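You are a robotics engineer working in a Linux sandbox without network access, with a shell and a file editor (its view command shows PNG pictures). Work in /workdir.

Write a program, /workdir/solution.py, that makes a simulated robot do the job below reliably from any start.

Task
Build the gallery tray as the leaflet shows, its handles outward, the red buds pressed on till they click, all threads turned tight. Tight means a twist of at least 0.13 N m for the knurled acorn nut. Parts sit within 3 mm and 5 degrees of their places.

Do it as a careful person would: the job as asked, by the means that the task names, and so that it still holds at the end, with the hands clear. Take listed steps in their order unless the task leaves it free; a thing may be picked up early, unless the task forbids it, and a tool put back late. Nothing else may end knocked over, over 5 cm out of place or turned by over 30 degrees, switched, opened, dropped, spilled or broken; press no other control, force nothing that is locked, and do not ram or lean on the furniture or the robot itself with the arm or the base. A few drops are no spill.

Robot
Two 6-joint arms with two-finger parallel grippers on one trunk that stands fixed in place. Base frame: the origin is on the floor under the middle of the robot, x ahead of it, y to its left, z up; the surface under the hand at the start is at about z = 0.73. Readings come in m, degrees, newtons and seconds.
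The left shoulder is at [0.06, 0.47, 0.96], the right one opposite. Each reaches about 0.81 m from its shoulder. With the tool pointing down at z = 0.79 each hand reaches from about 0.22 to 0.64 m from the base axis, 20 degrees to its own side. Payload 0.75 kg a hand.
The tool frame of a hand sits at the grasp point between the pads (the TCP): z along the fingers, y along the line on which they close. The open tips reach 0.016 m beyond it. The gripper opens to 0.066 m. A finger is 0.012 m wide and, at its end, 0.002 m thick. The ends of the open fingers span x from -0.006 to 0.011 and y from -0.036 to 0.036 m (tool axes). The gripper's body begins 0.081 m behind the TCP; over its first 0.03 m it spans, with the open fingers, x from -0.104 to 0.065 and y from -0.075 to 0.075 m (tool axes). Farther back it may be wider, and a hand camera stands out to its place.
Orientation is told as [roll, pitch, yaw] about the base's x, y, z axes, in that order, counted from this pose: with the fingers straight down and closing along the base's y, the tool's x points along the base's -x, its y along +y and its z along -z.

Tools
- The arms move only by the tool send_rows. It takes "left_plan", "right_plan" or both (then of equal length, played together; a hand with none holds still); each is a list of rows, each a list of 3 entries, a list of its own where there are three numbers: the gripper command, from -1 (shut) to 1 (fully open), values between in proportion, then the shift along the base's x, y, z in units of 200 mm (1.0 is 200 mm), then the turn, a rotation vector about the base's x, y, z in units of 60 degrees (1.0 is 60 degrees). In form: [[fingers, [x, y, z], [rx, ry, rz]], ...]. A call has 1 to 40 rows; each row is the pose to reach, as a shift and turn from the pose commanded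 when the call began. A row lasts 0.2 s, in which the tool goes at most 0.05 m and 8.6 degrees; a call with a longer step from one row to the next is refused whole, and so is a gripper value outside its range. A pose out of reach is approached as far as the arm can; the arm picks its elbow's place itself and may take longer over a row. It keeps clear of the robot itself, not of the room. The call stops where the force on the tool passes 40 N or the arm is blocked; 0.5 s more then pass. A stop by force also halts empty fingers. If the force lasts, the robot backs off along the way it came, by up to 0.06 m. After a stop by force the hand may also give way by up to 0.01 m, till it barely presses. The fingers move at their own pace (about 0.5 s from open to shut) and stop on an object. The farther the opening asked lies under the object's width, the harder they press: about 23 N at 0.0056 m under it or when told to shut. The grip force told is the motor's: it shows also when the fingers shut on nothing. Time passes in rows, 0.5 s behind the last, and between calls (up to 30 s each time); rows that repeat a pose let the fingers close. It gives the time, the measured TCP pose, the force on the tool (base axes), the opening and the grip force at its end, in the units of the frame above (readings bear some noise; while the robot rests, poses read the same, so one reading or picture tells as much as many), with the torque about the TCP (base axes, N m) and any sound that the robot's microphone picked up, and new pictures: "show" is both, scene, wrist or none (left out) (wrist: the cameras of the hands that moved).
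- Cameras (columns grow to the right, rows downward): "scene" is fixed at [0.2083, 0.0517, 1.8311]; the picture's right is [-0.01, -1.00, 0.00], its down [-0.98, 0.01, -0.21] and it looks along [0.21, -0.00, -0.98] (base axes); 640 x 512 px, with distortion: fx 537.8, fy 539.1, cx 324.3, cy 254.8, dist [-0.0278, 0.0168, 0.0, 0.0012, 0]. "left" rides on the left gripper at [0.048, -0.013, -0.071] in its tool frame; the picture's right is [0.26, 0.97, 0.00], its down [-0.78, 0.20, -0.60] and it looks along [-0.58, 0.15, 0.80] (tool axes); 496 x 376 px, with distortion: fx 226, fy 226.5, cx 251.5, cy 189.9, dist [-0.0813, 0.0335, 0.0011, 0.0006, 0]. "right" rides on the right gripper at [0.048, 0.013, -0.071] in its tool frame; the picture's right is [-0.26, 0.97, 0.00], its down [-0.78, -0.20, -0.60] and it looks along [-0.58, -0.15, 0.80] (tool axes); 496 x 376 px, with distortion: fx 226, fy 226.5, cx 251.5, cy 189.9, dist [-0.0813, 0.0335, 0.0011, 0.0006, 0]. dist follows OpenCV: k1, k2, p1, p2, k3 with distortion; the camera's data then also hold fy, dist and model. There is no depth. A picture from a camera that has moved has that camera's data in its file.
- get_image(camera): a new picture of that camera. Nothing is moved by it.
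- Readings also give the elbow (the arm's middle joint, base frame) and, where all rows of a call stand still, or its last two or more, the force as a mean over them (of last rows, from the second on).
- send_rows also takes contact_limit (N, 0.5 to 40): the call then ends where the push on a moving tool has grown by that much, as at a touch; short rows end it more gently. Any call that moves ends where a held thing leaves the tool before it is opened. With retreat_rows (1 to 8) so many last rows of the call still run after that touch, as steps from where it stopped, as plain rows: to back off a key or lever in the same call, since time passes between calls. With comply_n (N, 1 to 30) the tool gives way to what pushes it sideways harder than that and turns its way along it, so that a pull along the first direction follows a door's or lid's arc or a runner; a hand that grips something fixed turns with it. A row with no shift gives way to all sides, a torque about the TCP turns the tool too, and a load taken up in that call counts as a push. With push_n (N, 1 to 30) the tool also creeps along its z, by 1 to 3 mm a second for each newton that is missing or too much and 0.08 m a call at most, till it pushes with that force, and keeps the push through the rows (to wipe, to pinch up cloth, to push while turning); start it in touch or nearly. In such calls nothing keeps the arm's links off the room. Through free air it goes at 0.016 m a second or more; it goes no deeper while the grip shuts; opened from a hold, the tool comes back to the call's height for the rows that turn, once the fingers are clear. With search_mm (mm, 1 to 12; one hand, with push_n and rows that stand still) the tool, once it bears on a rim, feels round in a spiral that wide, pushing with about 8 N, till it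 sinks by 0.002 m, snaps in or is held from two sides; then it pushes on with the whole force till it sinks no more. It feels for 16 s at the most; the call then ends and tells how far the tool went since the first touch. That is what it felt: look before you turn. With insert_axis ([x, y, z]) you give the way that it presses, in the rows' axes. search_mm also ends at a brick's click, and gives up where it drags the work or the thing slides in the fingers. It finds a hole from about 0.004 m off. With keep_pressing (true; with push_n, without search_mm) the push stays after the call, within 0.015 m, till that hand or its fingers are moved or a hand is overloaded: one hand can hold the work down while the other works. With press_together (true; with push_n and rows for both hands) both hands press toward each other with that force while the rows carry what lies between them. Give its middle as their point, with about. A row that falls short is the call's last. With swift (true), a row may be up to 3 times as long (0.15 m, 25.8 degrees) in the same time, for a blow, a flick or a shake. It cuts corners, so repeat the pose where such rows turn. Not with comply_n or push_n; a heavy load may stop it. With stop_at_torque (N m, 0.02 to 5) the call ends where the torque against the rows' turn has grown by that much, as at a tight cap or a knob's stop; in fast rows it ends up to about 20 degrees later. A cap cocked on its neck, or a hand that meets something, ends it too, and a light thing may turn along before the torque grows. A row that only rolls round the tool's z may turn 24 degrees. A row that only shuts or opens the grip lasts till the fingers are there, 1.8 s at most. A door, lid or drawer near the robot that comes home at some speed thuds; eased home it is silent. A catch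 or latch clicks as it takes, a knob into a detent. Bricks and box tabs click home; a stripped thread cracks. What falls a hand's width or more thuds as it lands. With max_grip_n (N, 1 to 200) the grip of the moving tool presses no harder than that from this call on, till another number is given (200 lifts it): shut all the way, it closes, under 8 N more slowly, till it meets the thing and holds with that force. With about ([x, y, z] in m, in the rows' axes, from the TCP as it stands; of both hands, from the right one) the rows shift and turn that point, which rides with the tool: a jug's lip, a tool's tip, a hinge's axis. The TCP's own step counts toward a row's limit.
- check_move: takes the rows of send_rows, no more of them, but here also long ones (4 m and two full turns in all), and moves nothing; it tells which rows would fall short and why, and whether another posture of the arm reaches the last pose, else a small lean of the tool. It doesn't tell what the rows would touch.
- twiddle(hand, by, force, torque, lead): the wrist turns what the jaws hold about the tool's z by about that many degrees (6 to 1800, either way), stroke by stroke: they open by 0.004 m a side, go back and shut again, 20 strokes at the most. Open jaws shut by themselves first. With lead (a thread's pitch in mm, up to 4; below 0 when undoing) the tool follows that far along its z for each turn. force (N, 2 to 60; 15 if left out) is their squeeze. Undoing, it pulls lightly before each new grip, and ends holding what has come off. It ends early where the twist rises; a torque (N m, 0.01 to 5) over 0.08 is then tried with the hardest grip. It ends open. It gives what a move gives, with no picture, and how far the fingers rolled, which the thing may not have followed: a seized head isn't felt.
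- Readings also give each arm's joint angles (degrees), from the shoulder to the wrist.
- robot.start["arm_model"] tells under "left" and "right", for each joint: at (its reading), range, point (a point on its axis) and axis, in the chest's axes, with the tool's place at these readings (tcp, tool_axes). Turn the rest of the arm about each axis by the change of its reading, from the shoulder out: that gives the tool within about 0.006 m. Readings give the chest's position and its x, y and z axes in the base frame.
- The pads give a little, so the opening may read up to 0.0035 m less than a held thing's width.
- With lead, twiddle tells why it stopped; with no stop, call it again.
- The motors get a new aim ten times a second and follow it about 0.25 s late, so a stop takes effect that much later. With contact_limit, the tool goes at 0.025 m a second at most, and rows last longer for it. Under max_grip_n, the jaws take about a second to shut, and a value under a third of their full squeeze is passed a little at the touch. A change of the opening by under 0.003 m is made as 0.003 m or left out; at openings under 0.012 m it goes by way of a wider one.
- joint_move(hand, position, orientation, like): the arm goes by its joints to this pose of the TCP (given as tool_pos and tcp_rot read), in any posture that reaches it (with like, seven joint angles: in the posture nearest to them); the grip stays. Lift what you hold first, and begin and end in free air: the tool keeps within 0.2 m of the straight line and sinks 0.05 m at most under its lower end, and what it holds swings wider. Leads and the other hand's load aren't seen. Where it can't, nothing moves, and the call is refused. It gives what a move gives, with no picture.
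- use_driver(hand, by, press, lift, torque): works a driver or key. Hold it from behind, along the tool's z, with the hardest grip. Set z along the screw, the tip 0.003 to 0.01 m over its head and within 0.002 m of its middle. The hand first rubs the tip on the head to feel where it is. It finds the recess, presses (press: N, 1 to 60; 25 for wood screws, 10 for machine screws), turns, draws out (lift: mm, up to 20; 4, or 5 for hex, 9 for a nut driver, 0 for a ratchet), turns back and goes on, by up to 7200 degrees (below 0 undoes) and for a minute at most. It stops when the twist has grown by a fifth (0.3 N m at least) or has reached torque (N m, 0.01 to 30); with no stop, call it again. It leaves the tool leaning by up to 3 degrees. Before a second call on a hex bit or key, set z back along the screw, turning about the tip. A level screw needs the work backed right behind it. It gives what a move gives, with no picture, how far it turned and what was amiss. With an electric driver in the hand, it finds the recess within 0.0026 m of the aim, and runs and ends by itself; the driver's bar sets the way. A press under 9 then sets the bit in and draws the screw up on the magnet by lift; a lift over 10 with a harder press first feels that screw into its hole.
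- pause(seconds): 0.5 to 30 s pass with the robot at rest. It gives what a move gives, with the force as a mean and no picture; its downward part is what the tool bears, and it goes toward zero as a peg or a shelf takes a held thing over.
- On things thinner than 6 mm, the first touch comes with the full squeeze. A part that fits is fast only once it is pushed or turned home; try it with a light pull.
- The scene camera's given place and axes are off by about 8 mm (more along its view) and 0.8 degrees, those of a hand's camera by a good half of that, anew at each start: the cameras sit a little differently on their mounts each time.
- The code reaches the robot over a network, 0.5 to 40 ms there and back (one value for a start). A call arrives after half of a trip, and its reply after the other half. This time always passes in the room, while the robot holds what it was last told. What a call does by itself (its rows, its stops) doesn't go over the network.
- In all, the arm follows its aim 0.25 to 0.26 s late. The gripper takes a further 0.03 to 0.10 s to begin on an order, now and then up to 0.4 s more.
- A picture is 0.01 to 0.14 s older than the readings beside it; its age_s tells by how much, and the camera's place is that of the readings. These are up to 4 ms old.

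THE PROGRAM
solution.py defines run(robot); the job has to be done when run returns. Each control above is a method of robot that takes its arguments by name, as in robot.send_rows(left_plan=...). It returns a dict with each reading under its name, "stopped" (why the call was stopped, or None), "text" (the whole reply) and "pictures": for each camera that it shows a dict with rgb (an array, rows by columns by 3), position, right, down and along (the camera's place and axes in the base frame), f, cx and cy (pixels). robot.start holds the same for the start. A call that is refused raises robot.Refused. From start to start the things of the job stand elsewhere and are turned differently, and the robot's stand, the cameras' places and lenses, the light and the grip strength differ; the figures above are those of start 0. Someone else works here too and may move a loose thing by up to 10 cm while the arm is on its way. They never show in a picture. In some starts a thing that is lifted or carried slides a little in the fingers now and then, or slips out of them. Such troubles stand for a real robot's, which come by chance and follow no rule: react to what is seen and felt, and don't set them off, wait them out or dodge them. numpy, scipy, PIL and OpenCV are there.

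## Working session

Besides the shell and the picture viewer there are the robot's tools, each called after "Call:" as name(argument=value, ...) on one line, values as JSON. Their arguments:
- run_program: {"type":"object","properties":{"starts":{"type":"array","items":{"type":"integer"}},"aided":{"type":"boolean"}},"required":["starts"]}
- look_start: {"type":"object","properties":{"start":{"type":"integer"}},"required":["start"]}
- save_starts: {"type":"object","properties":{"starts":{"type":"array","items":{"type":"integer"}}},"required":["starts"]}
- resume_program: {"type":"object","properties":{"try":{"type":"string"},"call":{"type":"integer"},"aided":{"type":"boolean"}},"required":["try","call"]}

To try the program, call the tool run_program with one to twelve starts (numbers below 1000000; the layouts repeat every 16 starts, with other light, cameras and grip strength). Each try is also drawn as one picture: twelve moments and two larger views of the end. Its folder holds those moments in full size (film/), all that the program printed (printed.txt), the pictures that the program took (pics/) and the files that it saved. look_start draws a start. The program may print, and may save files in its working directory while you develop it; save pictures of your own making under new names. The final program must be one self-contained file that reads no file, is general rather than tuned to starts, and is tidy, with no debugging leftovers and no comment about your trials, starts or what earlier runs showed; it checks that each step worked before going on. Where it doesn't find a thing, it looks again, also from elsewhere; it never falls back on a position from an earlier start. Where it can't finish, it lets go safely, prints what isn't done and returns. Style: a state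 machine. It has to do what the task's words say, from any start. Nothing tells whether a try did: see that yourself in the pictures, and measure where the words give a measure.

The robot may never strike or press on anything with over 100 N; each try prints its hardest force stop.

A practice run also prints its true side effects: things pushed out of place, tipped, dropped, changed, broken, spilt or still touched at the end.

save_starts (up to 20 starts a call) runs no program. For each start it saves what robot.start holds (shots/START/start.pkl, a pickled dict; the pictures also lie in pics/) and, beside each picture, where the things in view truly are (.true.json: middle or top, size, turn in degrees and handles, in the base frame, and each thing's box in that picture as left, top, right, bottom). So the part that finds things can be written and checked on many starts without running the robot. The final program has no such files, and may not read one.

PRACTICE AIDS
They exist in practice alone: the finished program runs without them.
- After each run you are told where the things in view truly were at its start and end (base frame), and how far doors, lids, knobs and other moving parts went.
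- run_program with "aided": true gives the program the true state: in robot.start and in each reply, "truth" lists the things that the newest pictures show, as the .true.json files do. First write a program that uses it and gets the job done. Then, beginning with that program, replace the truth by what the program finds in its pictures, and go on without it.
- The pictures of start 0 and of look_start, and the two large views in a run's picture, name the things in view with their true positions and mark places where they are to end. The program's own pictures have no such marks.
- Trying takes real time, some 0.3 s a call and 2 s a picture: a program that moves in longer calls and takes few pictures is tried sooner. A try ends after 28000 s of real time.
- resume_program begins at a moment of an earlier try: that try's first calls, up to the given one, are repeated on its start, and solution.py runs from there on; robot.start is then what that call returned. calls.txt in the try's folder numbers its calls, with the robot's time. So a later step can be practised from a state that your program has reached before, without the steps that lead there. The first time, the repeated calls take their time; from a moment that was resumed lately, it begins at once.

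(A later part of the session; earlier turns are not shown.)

```bash
cd /workdir; cat src/f_plan.py
```

```text
# ---------------------------------------------------------------- planning

Grip = namedtuple('Grip', 'cost R p pad closing width hold')
TIP = np.array([4.2, 0, 16.2]) * MM
# Large parts: where they are pinched (mm), along which own axis, how wide they are there and the fingers open (mm).
PINCHES = {
    'frame': [((0, 72 * s, 45), 1, 5.2, 22) for s in (1, -1)],
    'plate': [((0, 91.5 * s, 2.6), 1, 2.1, 14) for s in (1, -1)] + [((131.5 * s, 0, 3.5), 0, 2.1, 16) for s in (1, -1)],
    'rail': [((0, 71.8 * s, 1), 1, 14.6, 26) for s in (1, -1)] + [((114.6 * s, 0, 1), 0, 20.4, 32) for s in (1, -1)],
    'handle': [((0, 0, 1.5), 0, 19.2, 25.5)] + [((0, 42 * s, 1.5), 0, 19.2, 28) for s in (1, -1)],
}
# Heavy parts: the least and the most (degrees) by which they droop from the pinch, as the grip is strong or weak.
DROOP = {'frame': (4, 9), 'plate': (1, 23), 'rail': (0, 2)}
# Small parts: the height on their axis (mm) that meets this point of the pads (tool axes, mm), to move or to mount them.
MOVING_HOLD = {'baluster': (15, (4.5, 0, 11)), 'nut': (9, (4.5, 0, 11)), 'rosette': (4, (4.2, 0, 13)),
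               'bud': (8, (4.5, 0, 11))}
MOUNTING_HOLD = {'baluster': (20, (3, 0, 11)), 'nut': (7, (.5, 0, 11)), 'rosette': (4, (4, 0, 13.3)),
                 'bud': (7, (3, 0, 11))}
RIGHTS_ITSELF = {'baluster': 18, 'nut': 28, 'rosette': 28, 'bud': 24}
STROKE = 158 * DEG
STUD_REACH = .576
BODY_FACE = np.array([(x, y, -80) for x in (-100, -60, -20, 20, 60) for y in (-70, -25, 25, 70)]
                     + [(65, y, -59) for y in (-25, 25)]) * MM
MAP_CORNER, MAP_STEP, MAP_SHAPE = np.array([0, -.9]), 3 * MM, (340, 620)


def gripper_gap(points, opening):
    """How far points (tool axes) stay from the fingers and from the gripper's body and camera."""
    if not len(points):
        return 1.
    x, y, z = points.T / MM
    back, out = 16.2 - z, abs(y) - opening / 2 / MM
    fingers = np.max([-back, back - 100, .94 * (-.7 - .364 * back - x), .98 * (x - 9.1 - .19 * back), -out,
                      .92 * (out - 2.05 - .433 * back)], 0)
    body = np.max([z + 81, -104 - x, x - 65, abs(y) - 75], 0)
    camera = np.max([z + 60, abs(x - 50) - 22, abs(y) - 36], 0)
    return min(fingers.min(), body.min() - 4, camera.min() - 4) * MM


def gripper_corners(opening):
    """Eight corners of the fingers, then those of the body and the camera, in the tool's axes."""
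    half = opening / 2 / MM
    return np.array([(x, side * y, z) for x, y, z in (
        (-.7, half + 1, 16.2), (9.1, half + 1, 16.2), (-4, half + 6, 7), (11, half + 6, 7), (68, 75, -77),
        (-107, 75, -77), (75, 36, -56)) for side in (1, -1)]) * MM


def pointing(closing, pitch, down=-UP):
    """The tool's axes with the fingers closing along a direction and pitched about it."""
    z = turn(closing * pitch) @ down
    return np.c_[np.cross(closing, z), closing, z]


def upright(thing):
    return tilt_of(thing.R) < 9 * DEG or thing.kind in ('baluster', 'rosette') and tilt_of(thing.R) > 171 * DEG


def drooped(R, p, pad, degrees):
    """A part's pose after it has drooped from the point where it is pinched."""
    sag = turn(unit(np.cross(UP, p - pad)) * degrees * DEG)
    return sag @ R, pad + sag @ (p - pad)


def cells_of(points):
    cells = np.clip(((points[..., :2] - MAP_CORNER) / MAP_STEP).round().astype('i4'), 0, np.array(MAP_SHAPE) - 1)
    return cells[..., 0], cells[..., 1]


def hull_of(points):
    return cv2.convexHull(np.stack(cells_of(points)[::-1], 1).astype('i4'))


def gap_map(outlines):
    """A function that tells how far points stay, seen from above, from the hulls of these sets of points."""
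    free = np.ones(MAP_SHAPE, 'u1')
    for points in outlines:
        cv2.fillConvexPoly(free, hull_of(points), 0)
    gaps = cv2.distanceTransform(free, cv2.DIST_L2, 5) * MAP_STEP
    return lambda points: gaps[cells_of(points)]


def footprint(kind, step=.02):
    """Points all over a large part's plan."""
    low, high = CLOUDS[kind].min(0), CLOUDS[kind].max(0)
    xs, ys = (np.linspace(low[k], high[k], int((high[k] - low[k]) / step) + 2) for k in (0, 1))
    return np.array([(x, y, 0) for x in xs for y in ys])


class Obstacles:
    """Points on the things that a hand has to keep clear of, and a map of their heights."""

    def __init__(self, clouds):
        self.points = np.concatenate(clouds + [np.zeros((0, 3))])
        heights = np.full(MAP_SHAPE, MAT_TOP)
        np.maximum.at(heights, cells_of(self.points), self.points[:, 2])
        self.heights = cv2.dilate(heights, np.ones((11, 11)))

    def under_body(self, Rs, ps):
        """For tool poses, how far the gripper's body stays above everything."""
        points = (BODY_FACE @ Rs.transpose(0, 2, 1)) + ps[:, None]
        return (points[..., 2] - self.heights[cells_of(points)]).min(1)


class Planner:
    """Chooses grips, places and viewpoints that are in reach and clear of everything known."""

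    def __init__(self, world, builder):
        self.world, self.builder = world, builder
        self.kept_free = {}

    def mat_axes(self):
        """The mat's axes with x to the robot's right and y away from it."""
        R = rot_z(heading(self.world.mat.R[:, 0]))
        return R if R[0, 1] > 0 else rot_z(np.pi) @ R

    def mat_grid(self, half_length, half_width, step):
        xs, ys = (np.linspace(-half, half, int(2 * half / step) + 1) for half in (half_length, half_width))
        return np.array([(x, y, 0) for x in xs for y in ys]) @ self.mat_axes().T + [*self.world.mat.p[:2], MAT_TOP]

    def span(self, p):
        """The level distance of points from the building arm's shoulder."""
        return np.linalg.norm((p - self.builder.shoulder)[..., :2], axis=-1)

    def obstacles(self, without=None):
        return Obstacles([t.cloud() for t in self.world.known() if t is not without])

    def crowding(self, R, p, width, points, wanted=6 * MM):
        """The cost of a tool pose for what it comes close to; infinite where it collides."""
        corners = gripper_corners(width) @ R.T + p
        above = corners[:, 2] - self.world.floor_at(corners, 1.5 * MM)
        gap = gripper_gap((points[(abs(points - p) < .17).all(1)] - p) @ R, width)
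        if above[8:].min() < 0 or above[:8].min() < -2 * MM or gap < min(wanted - 4 * MM, -3 * MM):
            return np.inf
        x, y, z = ((np.r_[corners, [p - .27 * R[:, 2]]] - self.world.mat.p) @ self.mat_axes()).T
        outside = max((y - BOARD[1] - .04 - .4 * z).max(), abs(x).max() - BOARD[0] - .125, 0)
        return (.6 * max(wanted - gap, 0) / (6 * MM) + 2 * (gap < wanted - 5 * MM) + 50 * outside
                + .3 * max(1 - above[8:].min() / .015, 0))

    def off_the_floor(self, grip):
        """The grip, raised a little if the fingertips need that."""
        corners = gripper_corners(grip.width)[:8] @ grip.R.T + grip.p
        lift = np.clip((self.world.floor_at(corners, 1.5 * MM) + .7 * MM - corners[:, 2]).max(), 0, 3 * MM)
        return grip._replace(cost=grip.cost + 100 * lift, p=grip.p + lift * UP)

    def small_grips(self, thing, mounting):
        height, pad = (MOUNTING_HOLD if mounting else MOVING_HOLD)[thing.kind]
        hold, axis = 2 * RADIUS[thing.kind], UP if upright(thing) else thing.R[:, 2]
        at = thing.middle + axis * (height * MM - HEIGHT[thing.kind] / 2)
        if upright(thing):
            closings = [level(angle * DEG) for angle in range(0, 360, 15)]
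            pitches = (0,) if mounting else (0, 14, -14, 26, -26, 36, -36, 45, -45)
        else:
            closings = [] if mounting else [side * unit(np.cross(UP, axis)) for side in (1, -1)]
            pitches = range(-48, 49, 6)
        for closing in closings:
            for pitch in pitches:
                R = pointing(closing, pitch * DEG)
                for spare, cost in ((13 * MM, 0), (7 * MM, .4)):
                    yield Grip(cost + (pitch / 80) ** 2, R, at - R @ pad * MM, at, closing, hold + spare, hold)
        if not mounting and abs(axis[2]) < .6 and thing.kind != 'rosette':
            hold = HEIGHT[thing.kind]
            for closing in (axis, -axis):
                for pitch in (0, 14, -14, 26, -26):
                    R = pointing(unit(closing * [1, 1, 0]), pitch * DEG)
                    yield Grip(1 + abs(pitch) / 60, R, thing.middle - R @ pad * MM, thing.middle, closing,
                               hold + 10 * MM, hold)

    def large_grips(self, thing, pinches, leans=(0,)):
        R, p = thing.pose()
        pad = np.array([3, 0, -4]) * MM if thing.kind == 'frame' else TIP
        for place, axis, hold, width in pinches:
            at = p + R @ place * MM
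            for side in (1, -1):
                for pitch in (0, 8, -8, 16, -16, 24, -24, 32, -32)[:5 if thing.kind == 'plate' else 9]:
                    for lean in leans:
                        tool = turn(unit(np.cross(UP, at - p)) * lean * DEG) @ pointing(side * R[:, axis], pitch * DEG,
                                                                                        -R[:, 2])
                        cost = (pitch / (12 if thing.kind == 'plate' else 28)) ** 2 + lean / 40
                        cost += .7 * (thing.kind == 'handle' and place[1] != 0)
                        lift = UP * 4.9 * MM * abs(np.sin(pitch * DEG))
                        yield Grip(cost, tool, at + lift - tool @ pad, at, side * R[:, axis], width * MM, hold * MM)

    def grips(self, thing, mounting):
        if thing.kind in RADIUS:
            return self.small_grips(thing, mounting)
        return self.large_grips(thing, PINCHES[thing.kind][:2 if thing.kind == 'plate' or thing.kind == 'rail'
                                                           and mounting else None])

    def best_pick(self, thing, hands, grips, goals):
        """The cheapest (cost, hand, grip) that can take the thing and bring it to one of the goals, or None."""
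        obstacles, grips = self.obstacles(thing), list(grips)
        if not grips:
            return None
        Rs, ps = np.array([g.R for g in grips]), np.array([g.p for g in grips])
        options = [(cost + grip.cost, hand, grip) for hand in hands for cost, grip in zip(
            hand.effort(Rs, ps, hand.joints) + hand.effort(Rs, ps + .1 * UP) / 2, grips) if cost < np.inf]
        best, least = (np.inf,), goals.least if goals else 0
        for cost, hand, grip in sorted(options, key=lambda option: option[0]):
            if cost + least >= best[0]:
                break
            grip = self.off_the_floor(grip._replace(cost=cost))
            cost = grip.cost + self.crowding(grip.R, grip.p, grip.width, obstacles.points)
            start = hand.solve(grip.R, grip.p)
            if thing.kind == 'frame':
                cost += max(72 - hand.solve(grip.R, grip.p + .06 * UP)[2] / DEG, 0) / 14
            if thing.kind == 'handle':
                loop = thing.cloud()[CLOUDS['handle'][:, 2] > 10 * MM]
                cost += 600 * max(2 * MM - gripper_gap((loop - grip.p) @ grip.R, grip.width), 0)
            if cost + least < best[0]:
                if goals:
                    poses = [drooped(*thing.pose(), grip.pad, degrees) for degrees in DROOP.get(thing.kind, [0])]
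                    cost += max(self.best_goal(hand, grip.R.T @ R, (p - grip.p) @ grip.R, grip.hold, goals, start,
                                               obstacles)[0] for R, p in poses)
                best = (cost, hand, grip) if cost < best[0] else best
        return best if best[0] < np.inf else None

    def best_goal(self, hand, own_R, own_p, hold, goals, start, obstacles):
        """The cheapest of the goals for a thing held like this: cost, the tool's pose and the goal's index."""
        Rs, ps, costs = goals.tool_poses(own_R, own_p)
        lowest = (Rs[:, 2] @ gripper_corners(hold)[8:].T).min(1) + ps[:, 2]
        costs, best = np.where(lowest > MAT_TOP, costs, np.inf), (np.inf, None, None, None)
        open_ = np.flatnonzero(costs < np.inf)
        costs[open_] += hand.effort(Rs[open_], ps[open_], start)
        open_ = np.flatnonzero(costs < np.inf)
        costs[open_] += hand.effort(Rs[open_], ps[open_] + goals.rise * UP) / 2
        costs[open_] += 150 * np.maximum(4 * MM - obstacles.under_body(Rs[open_], ps[open_]), 0)
        for index in np.argsort(costs)[:40]:
            if costs[index] < best[0]:
                cost = costs[index] + self.crowding(Rs[index], ps[index], hold + goals.spare, obstacles.points,
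                                                    goals.gap)
                best = (cost, Rs[index], ps[index], index) if cost < best[0] else best
        return best

    def free_places(self, thing, preference, choosy=True):
        """Goals for putting a thing down on the mat; preference(turn, middles) tells what each costs."""
        small, obstacles = thing.kind in RADIUS, self.obstacles(thing)
        kept = [outline for name, outline in self.kept_free.items() if choosy and thing.kind not in ('frame', name)]
        gap_at = gap_map([t.cloud() for t in self.world.known() if t is not thing] + kept)
        middle = (CLOUDS[thing.kind].min(0) + CLOUDS[thing.kind].max(0)) / 2
        spots, Rs, ps, costs = self.mat_grid(*(BOARD - .02), .02), [], [], []
        for posture, posture_cost in self.postures(thing):
            for yaw in range(0, 360, 15):
                R = rot_z(yaw * DEG) @ posture
                origins = spots - (R @ middle) * [1, 1, 0] - UP * (CLOUDS[thing.kind] @ R[2]).min()
                if small:
                    gap, inside = gap_at(spots) - .014, self.world.inside_mat(spots) - .012
                else:
                    gap = gap_at(origins[:, None] + footprint(thing.kind) @ R.T).min(1)
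                    feet = FEET['frame'] * .9 if thing.kind == 'rail' else FEET[thing.kind]
                    inside = self.world.inside_mat(origins[:, None] + feet @ R.T).min(1) - .006
                cost = posture_cost + preference(R, spots) + 25 * np.maximum(.03 - gap, 0) + 20 * np.maximum(
                    .015 - inside, 0) + .3 * np.linalg.norm(spots - thing.p, axis=1)
                if small and abs(R[2, 2]) < .3:
                    cost += self.righting_effort(R[:, 2], spots, obstacles)
                good = np.flatnonzero((gap > .007) & (inside > 0))
                ranks = np.unique((np.linspace(0, 1, 45 if small else 150) ** 2 * len(good)).astype(int))[:-1]
                good = good[np.argsort(cost[good])[ranks]]
                Rs.append(np.broadcast_to(R, (len(good), 3, 3)))
                ps.append(origins[good])
                costs.append(cost[good])
        return Goals(*map(np.concatenate, (Rs, ps, costs)), spare=(6 if thing.kind == 'handle' else 10) * MM)

    def postures(self, thing):
        """The ways up in which a thing may be put down, with their costs; a small part may lean toward the hand."""
        if thing.kind not in RADIUS:
            return [(self.mat_axes(), 0.)]
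        axis, approach = thing.R[:, 2], thing.parent.R[:, 2] if thing.parent else -UP
        postures = []
        for end in (axis, -axis) if thing.kind in ('baluster', 'rosette') else (axis,):
            righting = swing(end, UP)
            relief = turn_of(swing(righting @ approach, -UP))
            tilts = [tilt for tilt in np.linspace(0, RIGHTS_ITSELF[thing.kind], 4) if tilt * DEG <= norm(relief) < 2.8]
            postures += [(turn(unit(relief) * tilt * DEG) @ righting @ thing.R, tilt / 30) for tilt in tilts]
        if thing.kind != 'rosette' and abs(axis @ approach) < .9:
            lying = swing(axis, level(heading(axis if abs(axis[2]) < .7 else -approach * axis[2])))
            postures.append((lying @ thing.R, 2.5))
        return postures

    def righting_effort(self, axis, spots, obstacles):
        """The cost of taking a part that lies at these spots from beyond its tip, so as to stand it up."""
        costs = []
        for side in (1, -1):
            R = pointing(side * unit(np.cross(UP, axis)), side * 40 * DEG)
            ps = spots + 9 * MM * UP - R @ TIP * .7
            room = obstacles.under_body(np.broadcast_to(R, (len(ps), 3, 3)), ps)
            costs.append(self.builder.effort(R, ps) + 150 * np.maximum(6 * MM - room, 0))
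        return np.minimum(np.min(costs, 0), 3)

    def handy(self, kind):
        """The preference for places from which the building arm can go on with a part."""
        def preference(R, middles):
            if kind == 'rail':
                span = np.minimum(*(self.span(middles + side * .072 * R[:, 1]) for side in (1, -1)))
            else:
                span = self.span(middles)
            return 8 * np.maximum(span - .5, 0) + 25 * np.maximum(span - .565, 0) + 5 * np.maximum(.33 - span, 0)

        return preference

    def seat_goals(self, frame, seats):
        """Goals for mounting a part on one of these seats. A nut's lets the wrist make a whole stroke; with the
        plate, a stud ends in the finger's hollow back."""
        Rs, ps, owners = [], [], []
        for seat in seats:
            p = frame.p + frame.R @ seat.p
            turns = [frame.R @ R for R in seat.turns]
            if seat.kind in RADIUS:
                turns = [frame.R @ rot_z(yaw * DEG) @ DOWN for yaw in range(0, 360, 15)]
            if seat.kind == 'nut':
                turns = [turns[0] @ rot_z(self.builder.solve(turns[0], p)[5] - STROKE + 8 * DEG)]
            Rs, ps, owners = Rs + turns, ps + [p] * len(turns), owners + [seat] * len(turns)
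        goals = Goals(Rs, ps, [seat.failures for seat in owners], seat.top - seat.p[2] + .03, 6 * MM,
                      (-12 if seat.kind == 'plate' else 1) * MM, seat.kind in RADIUS)
        goals.seats = owners
        return goals

    def plate_effort(self, R, p):
        """The cost of lowering the plate on to a frame with these axes at these places."""
        costs = []
        for out in (R[:, 1], -R[:, 1]):
            for closing, pitch in product((out, -out), (0, 8, -8, 16, -16)):
                tools = [turn(np.cross(UP, out) * degrees * DEG) @ pointing(closing, pitch * DEG)
                         for degrees in DROOP['plate']]
                efforts = [sum(self.builder.effort(tool, p + out * .0915 + z * UP - tool @ TIP) for z in (.025, .115))
                           for tool in tools]
                costs.append(np.maximum(*efforts) + (pitch / 30) ** 2)
        return np.min(costs, 0)

    def stud_span(self, R, p):
        return self.span(p[..., None, :] + np.c_[STUDS, np.zeros(6)] * MM @ R.T).max(-1)

    def footing(self, R, p):
        return self.world.inside_mat(p[..., None, :] + FEET['frame'] @ R.T).min(-1)

    def takes_plate(self, frame):
        """Whether the frame stands on the mat, along it, where the plate can be lowered on to it."""
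        R, p = frame.pose()
        others = [t.cloud() for t in self.world.loose('rail')]
        return (self.footing(R, p) > 0 and abs(R[:, 0] @ self.mat_axes()[:, 0]) > .92 and self.plate_effort(R, p) < .55
                and gap_map(others)(p + footprint('plate') @ R.T).min() > 4 * MM)

    def blockers(self, way):
        hull = hull_of(way)
        return [t for t in self.world.loose('handle', *RADIUS) if max(
            cv2.pointPolygonTest(hull, (float(y), float(x)), True) for (y, x), in hull_of(t.cloud())) > -6 * MM / MAP_STEP]

    def way(self, *poses):
        """The outline that the plate, with the fingers at its ends, sweeps between these poses."""
        outline = np.array([(x * a, y * b, 0) for x, y in ((137, 97), (158, 15)) for a in (1, -1) for b in (1, -1)])
        return np.concatenate([p + outline * MM @ R.T for R, p in poses])

    def staging_place(self, frame):
        """Where the frame is to take the plate."""
        if self.takes_plate(frame):
            return frame.pose()
        R, spots = self.mat_axes(), self.mat_grid(*(BOARD - .02), .02)
        gap = gap_map([t.cloud() for t in self.world.loose('plate', 'rail')])(spots[:, None] + footprint('plate') @ R.T)
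        costs = 2 * self.plate_effort(R, spots) + 3 * self.stud_span(R, spots) + 40 * np.maximum(.012 - gap.min(1), 0)
        costs[(self.footing(R, spots) < 8 * MM) | (gap.min(1) <= 0)] = np.inf
        best = min(np.argsort(costs)[:40], key=lambda k: costs[k] + .35 * len(self.blockers(self.way((R, spots[k])))))
        return R, spots[best]

    def workable(self, frame):
        return self.stud_span(*frame.pose()) < STUD_REACH and self.footing(*frame.pose()) > 0

    def building_place(self, start):
        """Where the tray is to be built: on the mat, with every stud in easy reach, and little in the way there."""
        R, spots = self.mat_axes(), self.mat_grid(*(BOARD - .02), .01)
        spans = self.stud_span(R, spots)
        costs = (15 * np.maximum(spans - .535, 0) + 100 * np.maximum(spans - .562, 0)
                 + 6 * abs((spots - start[1]) @ R[:, 1]) + 60 * np.maximum(.022 - self.footing(R, spots), 0))
        best = min(np.argsort(costs)[:50],
                   key=lambda k: costs[k] + .3 * len(self.blockers(self.way(start, (R, spots[k])))))
        return R, spots[best]

    def relay_place(self, tray):
        """The outline of the place where the right hand is to lay the rail for the left one."""
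        R, spots, plan = self.mat_axes(), self.mat_grid(*(BOARD - [.115, .075]), .015), footprint('rail')
        gap_at = gap_map([self.way(tray), self.kept_free.get('battens', tray[1][None])])
        gap = gap_at(spots[:, None] + plan @ R.T).min(1)
        stretch = self.span((spots + .115 * R[:, 0]) * [1, -1, 1])
        costs = self.handy('rail')(R, spots) + 10 * np.maximum(stretch - .56, 0) + 60 * np.maximum(.025 - gap, 0)
        outlines = {k: spots[k] + plan * 1.1 @ R.T for k in np.argsort(costs)[:40]}
        return outlines[min(outlines, key=lambda k: costs[k] + .3 * len(self.blockers(outlines[k])))]

    def viewpoint(self, hand, target, distance, lowest, sight=-UP, keep_off=np.zeros((0, 3))):
        """A tool pose that shows the target clear of the fingers, as nearly along sight as may be; or None."""
        Rs = np.array([rot_z(yaw * DEG) @ rot_y(-pitch * DEG) @ DOWN for yaw in range(0, 360, 15)
                       for pitch in (-25, -12, 0, 12, 25, 38)])
        sights = Rs @ unit(np.array([-.25, .05 * -hand.sign, .96]))
        ps = target - sights * distance - Rs @ hand.camera.own_p
        ps[:, 2] = np.maximum(ps[:, 2], lowest - (Rs[:, 2] @ gripper_corners(WIDE_OPEN).T).min(1))
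        costs = hand.effort(Rs, ps, hand.joints) + 1.2 * np.linalg.norm(sights - sight, axis=1)
        costs[abs((ps - self.world.mat.p) @ self.mat_axes()[:, 0]) > BOARD[0]] = np.inf
        for index in np.argsort(costs)[:60]:
            R, p = Rs[index], ps[index]
            if costs[index] < np.inf and gripper_gap((keep_off - p) @ R, WIDE_OPEN) > .04 and self.crowding(
                    R, p, WIDE_OPEN, keep_off[:0]) < .5:
                return R, p
        return None


class Goals:
    """Poses at which a carried thing may end, with their costs. rise is how far above them it must get too,
    spare how much wider the fingers open there, gap the room that they should have."""

    def __init__(self, Rs, ps, costs, rise=.1, spare=10 * MM, gap=6 * MM, of_tool=False):
        self.Rs, self.ps, self.costs = np.array(Rs), np.array(ps), np.array(costs, float)
        self.rise, self.spare, self.gap, self.of_tool = rise, spare, gap, of_tool
        self.least = self.costs.min(initial=np.inf)

    def tool_poses(self, own_R, own_p):
        Rs = self.Rs if self.of_tool else self.Rs @ own_R.T
        return Rs, self.ps - Rs @ own_p, self.costs


class Seat:
    """The place of one part on the frame (its axes, mm), with the part's own holes and the studs' height there."""

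    def __init__(self, kind, at, height, turns=(0,), holes=((0, 0),)):
        self.kind, self.p, self.turns = kind, np.array([*at, height]) * MM, [rot_z(a * DEG) for a in turns]
        self.holes = np.c_[holes, np.zeros(len(holes))] * MM
        self.top = (75.6 if at in MIDDLE_STUDS else 78) * MM
        self.part, self.fast, self.failures = None, kind not in ('nut', 'bud'), 0

    @property
    def done(self):
        return bool(self.part) and self.fast


def tray_seats():
    return ([Seat('plate', (0, 0), 22, (0, 180), STUDS)] + [Seat('baluster', at, 24.2) for at in STUDS]
            + [Seat('rail', (0, 0), 54, (0, 180), STUDS)]
            + [Seat('handle', (x, 0), 62, (yaw,), ((0, 45), (0, -45))) for x, yaw in ((112, 0), (-112, 180))]
            + [Seat('nut', at, 70) for at in CORNER_STUDS] + [Seat('rosette', at, 62) for at in MIDDLE_STUDS]
            + [Seat('bud', at, 70) for at in MIDDLE_STUDS])
```

```bash
cd /workdir; cat src/h_job.py; cat src/a_geom.py; cat ed.py
```

```text
# ---------------------------------------------------------------- the job

NUT_OPENING = 24.5 * MM
NUT_TOOL_HEIGHT = 18.7 * MM
TIGHT = .17


class Job:
    """The state machine. Each state does one piece of work, checks it and names the next state."""

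    STEPS = ('baluster', 'rail', 'handle', 'nut', 'rosette', 'bud')
    PATIENCE = {'survey': 3, 'make_room': 22, 'plate': 6, 'draw': 14, 'baluster': 34, 'rail': 10, 'handle': 14,
                'nut': 34, 'rosette': 16, 'bud': 20, 'check': 4}

    def __init__(self, robot):
        self.worker, self.seats, self.state, self.visits = Worker(robot), tray_seats(), 'survey', Counter()
        self.world, self.planner, self.hand = self.worker.world, self.worker.planner, self.worker.left

    def run(self):
        try:
            while self.state != 'done':
                self.step()
        except Stuck as reason:
            print(f'Giving up: {reason}.')
        self.finish()

    def step(self):
        self.visits[self.state] += 1
        if self.visits[self.state] > self.PATIENCE[self.state]:
            raise Stuck(f'the step "{self.state}" does not work out')
        try:
            if self.state != 'survey' and not self.world.known('frame'):
                self.worker.find('frame')
                self.state = 'draw' if self.seats[0].done else self.state
            self.state = self.assemble(self.state) if self.state in self.STEPS else getattr(self, self.state)()
        except Setback as setback:
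            print(f'Setback in step "{self.state}": {setback}.')
            self.recover()

    def recover(self):
        for _ in range(3):
            try:
                return self.worker.free_hands()
            except Setback as setback:
                print(f'Setback while freeing the hands: {setback}.')

    def finish(self):
        if self.state != 'done':
            self.recover()
        for hand in self.world.hands:
            try:
                self.worker.park(hand)
            except Setback as setback:
                print(f'The {hand.side} hand could not be parked: {setback}.')
        missing = Counter(seat.kind for seat in self.seats if not seat.done)
        print('Not done: ' + ', '.join(f'{count} x {kind}' for kind, count in missing.items()) if missing else
              'The tray is built.')

    def open_seats(self, kind):
        return [seat for seat in self.seats if seat.kind == kind and not seat.done]

    def survey(self):
        self.worker.survey()
        self.worker.search(lambda: all(len(self.world.known(kind)) >= count for kind, count in COUNT.items()),
                           self.world.mat.p)
        for rail in self.world.known('rail'):
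            self.planner.kept_free['battens'] = rail.cloud()
        return 'make_room'

    def cleared(self, purpose, outline):
        """Whether nothing lies within an outline that is to be kept free; else one thing is taken out of it."""
        self.planner.kept_free[purpose] = outline
        blockers = [thing for thing in self.planner.blockers(outline) if thing.failures < 3]
        if blockers:
            kind = blockers[0].kind
            self.worker.transfer([thing for thing in blockers if thing.kind == kind], self.planner.handy(kind))
        return not blockers

    def make_room(self):
        """Sets the frame where it can take the plate, and clears the way on from there."""
        frame = self.worker.frame
        R, p = self.planner.staging_place(frame)
        place = (R, p) if self.planner.stud_span(R, p) < STUD_REACH else self.planner.building_place((R, p))
        self.planner.kept_free['rail'] = self.planner.relay_place(place)
        if not self.cleared('way', self.planner.way((R, p), place)):
            return 'make_room'
        if self.planner.takes_plate(frame):
            return 'plate'
        self.worker.transfer([frame], lambda axes, middles: 25 * np.linalg.norm(middles - p, axis=1)
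                             + 4 * abs(axes[:, 0] @ R[:, 1]))
        self.worker.inspect(frame.p, 1)
        return 'make_room'

    def plate(self):
        if not self.planner.takes_plate(self.worker.frame):
            return 'make_room'
        self.mount_large('plate')
        return 'draw' if self.seats[0].done else 'plate'

    def draw(self):
        """Draws frame and plate to where the left hand reaches every stud from straight above."""
        frame = self.worker.frame
        if self.planner.workable(frame):
            self.planner.kept_free['way'] = self.planner.way(frame.pose())
            return self.STEPS[0]
        place = self.planner.building_place(frame.pose())
        if self.cleared('way', self.planner.way(frame.pose(), place)):
            self.worker.drag(self.seats[0].part, *place)
        return 'draw'

    def assemble(self, kind):
        if not self.open_seats(kind):
            return (*self.STEPS, 'check')[self.STEPS.index(kind) + 1]
        if not self.planner.workable(self.worker.frame):
            return 'draw'
        unfinished = [seat for seat in self.open_seats(kind) if seat.part]
        if unfinished:
            (self.tighten if kind == 'nut' else self.press_on_top)(unfinished[0])
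        else:
            (self.mount_small if kind in RADIUS else self.mount_large)(kind)
        return kind

    def ready_part(self, kind):
        """A part that the left hand can take and mount, and its goals; if there is none, one is moved nearer."""
        def goals(_):
            return self.planner.seat_goals(self.worker.frame, self.open_seats(kind))

        parts = self.worker.find(kind)
        plans = [(self.planner.best_pick(t, [self.hand], self.planner.grips(t, True), goals(t)), t) for t in parts]
        cost, part = min(((plan[0] + t.failures if plan else np.inf, t) for plan, t in plans), key=lambda e: e[0])
        if cost < 2.2 + .3 * self.visits[kind] / COUNT[kind] or kind == 'plate' and cost < np.inf:
            return part, goals
        if kind != 'rail' or self.cleared('rail', self.planner.relay_place(self.worker.frame.pose())):
            self.worker.transfer(parts, self.planner.handy(kind))
        return None, None

    def note_seated(self, kind):
        for thing in self.world.loose(kind):
            for seat in self.open_seats(kind):
                if self.worker.seated(thing, seat):
                    self.worker.attach(thing, seat)
                    self.planner.kept_free.pop(kind, None)
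                    return True
        return False

    def mount_large(self, kind):
        worker = self.worker
        worker.find(kind)
        if self.note_seated(kind):
            return
        part, goals = self.ready_part(kind)
        if not part:
            return
        worker.pick(part, [self.hand], True, goals)
        fitting = worker.mount(self.open_seats(kind))
        fitting.push_home()
        self.hand.caught = False
        worker.let_go(self.hand, 6 * MM, .06)
        fitting.look()
        if not self.note_seated(kind):
            worker.inspect(part.p - .03 * UP, 2)
            if not self.note_seated(kind):
                raise Setback(f'the {kind} is not down on its seat')

    def mount_small(self, kind):
        part, goals = self.ready_part(kind)
        if not part:
            return
        hand, worker = self.hand, self.worker
        worker.pick(part, [hand], True, goals)
        fitting = worker.mount(self.open_seats(kind))
        seat, part = fitting.seat, hand.held
        if kind == 'nut':
            seat.part = part
            hand.roll(hand.joints[5] + STROKE)
        elif kind == 'bud':
            seat.part = part
            seat.fast = any('snap' in hand.go((*fitting.aim(fitting.top - push), .003), touching=True)
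                            for push in (17, 24))
        else:
            fitting.push_home()
        hand.relax()
        hand.held, hand.caught = None, False
        worker.attach(part, seat)
        if kind == 'nut':
            hand.work_fingers(NUT_OPENING)
            return self.tighten(seat)
        self.leave(seat)

    def leave(self, seat):
        """Lets go of a small part on its seat and checks from above that it is there."""
        self.worker.let_go(self.hand, 7 * MM, max(seat.top - seat.p[2], HEIGHT[seat.kind]) + .015)
        fit = self.worker.look(self.hand).get(seat.part)
        if fit and fit.size > 12 and fit.present < .15:
            self.world.forget(seat.part)
            seat.part, seat.fast = None, seat.kind not in ('nut', 'bud')
            raise Setback(f'the {seat.kind} is not on its stud')

    def tighten(self, seat):
        """Turns a nut that is on its thread, stroke by stroke, till the twist shows it tight."""
        hand, frame = self.hand, self.worker.frame
        p = frame.p + frame.R @ seat.p + UP * NUT_TOOL_HEIGHT
        R = frame.R @ DOWN
        R = R @ rot_z(hand.solve(R, p)[5] - STROKE)
        hand.set_grip(NUT_OPENING)
        if norm(hand.p - p) > .012:
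            self.worker.use(hand)
            self.worker.travel(hand, R, p + .03 * UP)
        free = 1.
        for stroke in range(13):
            hand.roll(hand.joints[5] - STROKE)
            if norm(hand.p - p) > 1 * MM:
                hand.go((R, p, .006), touching=True)
            hand.work_fingers(None)
            if hand.opening < 14 * MM:
                break
            stopped = hand.roll(hand.joints[5] + STROKE, stop_at_torque=.09)['stopped']
            free = min(free, .13 if stopped else max(hand.twist, .06))
            if stopped or hand.twist > free + .08:
                for _ in range(5):
                    hand.roll(8 * DEG, 3 * DEG)
                    seat.fast = hand.twist > free + TIGHT
                    if seat.fast or hand.joints[5] < -STROKE - 10 * DEG:
                        break
                hand.relax()
            if seat.fast:
                break
            hand.work_fingers(NUT_OPENING)
        self.leave(seat)

    def press_on_top(self, seat):
        """Presses a bud that stands on its stud with the shut fingers till it clicks."""
        hand, frame = self.hand, self.worker.frame
        goals = self.planner.seat_goals(frame, [seat])
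        own_p = TIP + UP * (HEIGHT['bud'] + 3 * MM)
        _, R, p, _ = self.planner.best_goal(hand, DOWN, own_p, 0, goals, hand.joints, Obstacles([]))
        if R is None:
            raise Setback('the bud is out of reach')
        self.worker.use(hand)
        hand.set_grip(None)
        self.worker.travel(hand, R, p + 5 * MM * UP)
        hand.line_up(TIP[None], (p + R @ TIP)[None], .6 * MM)
        seat.fast = any('snap' in hand.go((R, p - push * MM * UP, .003), touching=True) for push in (16, 24, 31))
        hand.go((R, p + 6 * MM * UP, .008))
        hand.set_grip(.03)
        self.leave(seat)

    def check(self):
        self.worker.inspect(self.worker.frame.p + .03 * UP, 2)
        return 'done'


def run(robot):
    Job(robot).run()
import base64
import zlib
from collections import Counter, namedtuple
from contextlib import contextmanager
from itertools import product

import cv2
import numpy as np
from scipy.spatial.transform import Rotation

MM = 1e-3
DEG = np.pi / 180
UP = np.array([0., 0., 1.])


# ---------------------------------------------------------------- geometry

def unit(v):
    return v / np.maximum(np.linalg.norm(v, axis=-1, keepdims=True), 1e-12)


def norm(v):
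    return float(np.linalg.norm(v))


def turn(vector):
    """Rotation matrix of a rotation vector."""
    return cv2.Rodrigues(np.asarray(vector, float))[0]


def turn_of(R):
    """Rotation vector of a rotation matrix."""
    return Rotation.from_matrix(R).as_rotvec()


def rot_y(a):
    c, s = np.cos(a), np.sin(a)
    return np.array([[c, 0, s], [0, 1, 0], [-s, 0, c]])


def rot_z(a):
    c, s = np.cos(a), np.sin(a)
    return np.array([[c, -s, 0], [s, c, 0], [0, 0, 1]])


def skew(v):
    return np.array([[0, -v[2], v[1]], [v[2], 0, -v[0]], [-v[1], v[0], 0]])


def swing(a, b):
    """The smallest rotation that takes direction a to direction b."""
    axis = np.cross(a, b)
    if norm(axis) < 1e-9:
        axis = np.cross(a, [.6, .48, .64]) * 1e-9
    return turn(unit(axis) * np.arctan2(norm(axis), a @ b))


def heading(v):
    return np.arctan2(v[1], v[0])


def level(angle):
    """The level direction with this heading."""
    return np.array([np.cos(angle), np.sin(angle), 0.])


def tilt_of(R):
    return np.arccos(np.clip(R[2, 2], -1, 1))
def sub(f,a,b,n=1):
    f={'A':'src/e_arm.py','W':'src/d_world.py','P':'src/f_plan.py','G':'src/g_work.py','J':'src/h_job.py','V':'src/c_view.py','B':'src/b_models.py'}.get(f,f)
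    s=open(f).read();assert s.count(a)>=1,(f,a);assert n!=1 or s.count(a)==1,(f,a,s.count(a));open(f,'w').write(s.replace(a,b))
def cut(f,a,z,b):
    f={'A':'src/e_arm.py','W':'src/d_world.py','P':'src/f_plan.py','G':'src/g_work.py','J':'src/h_job.py','V':'src/c_view.py','B':'src/b_models.py'}.get(f,f)
    s=open(f).read();assert s.count(a)==1,(f,a,s.count(a));i=s.index(a);j=s.index(z,i) if z else len(s);open(f,'w').write(s[:i]+b+s[j:])
```

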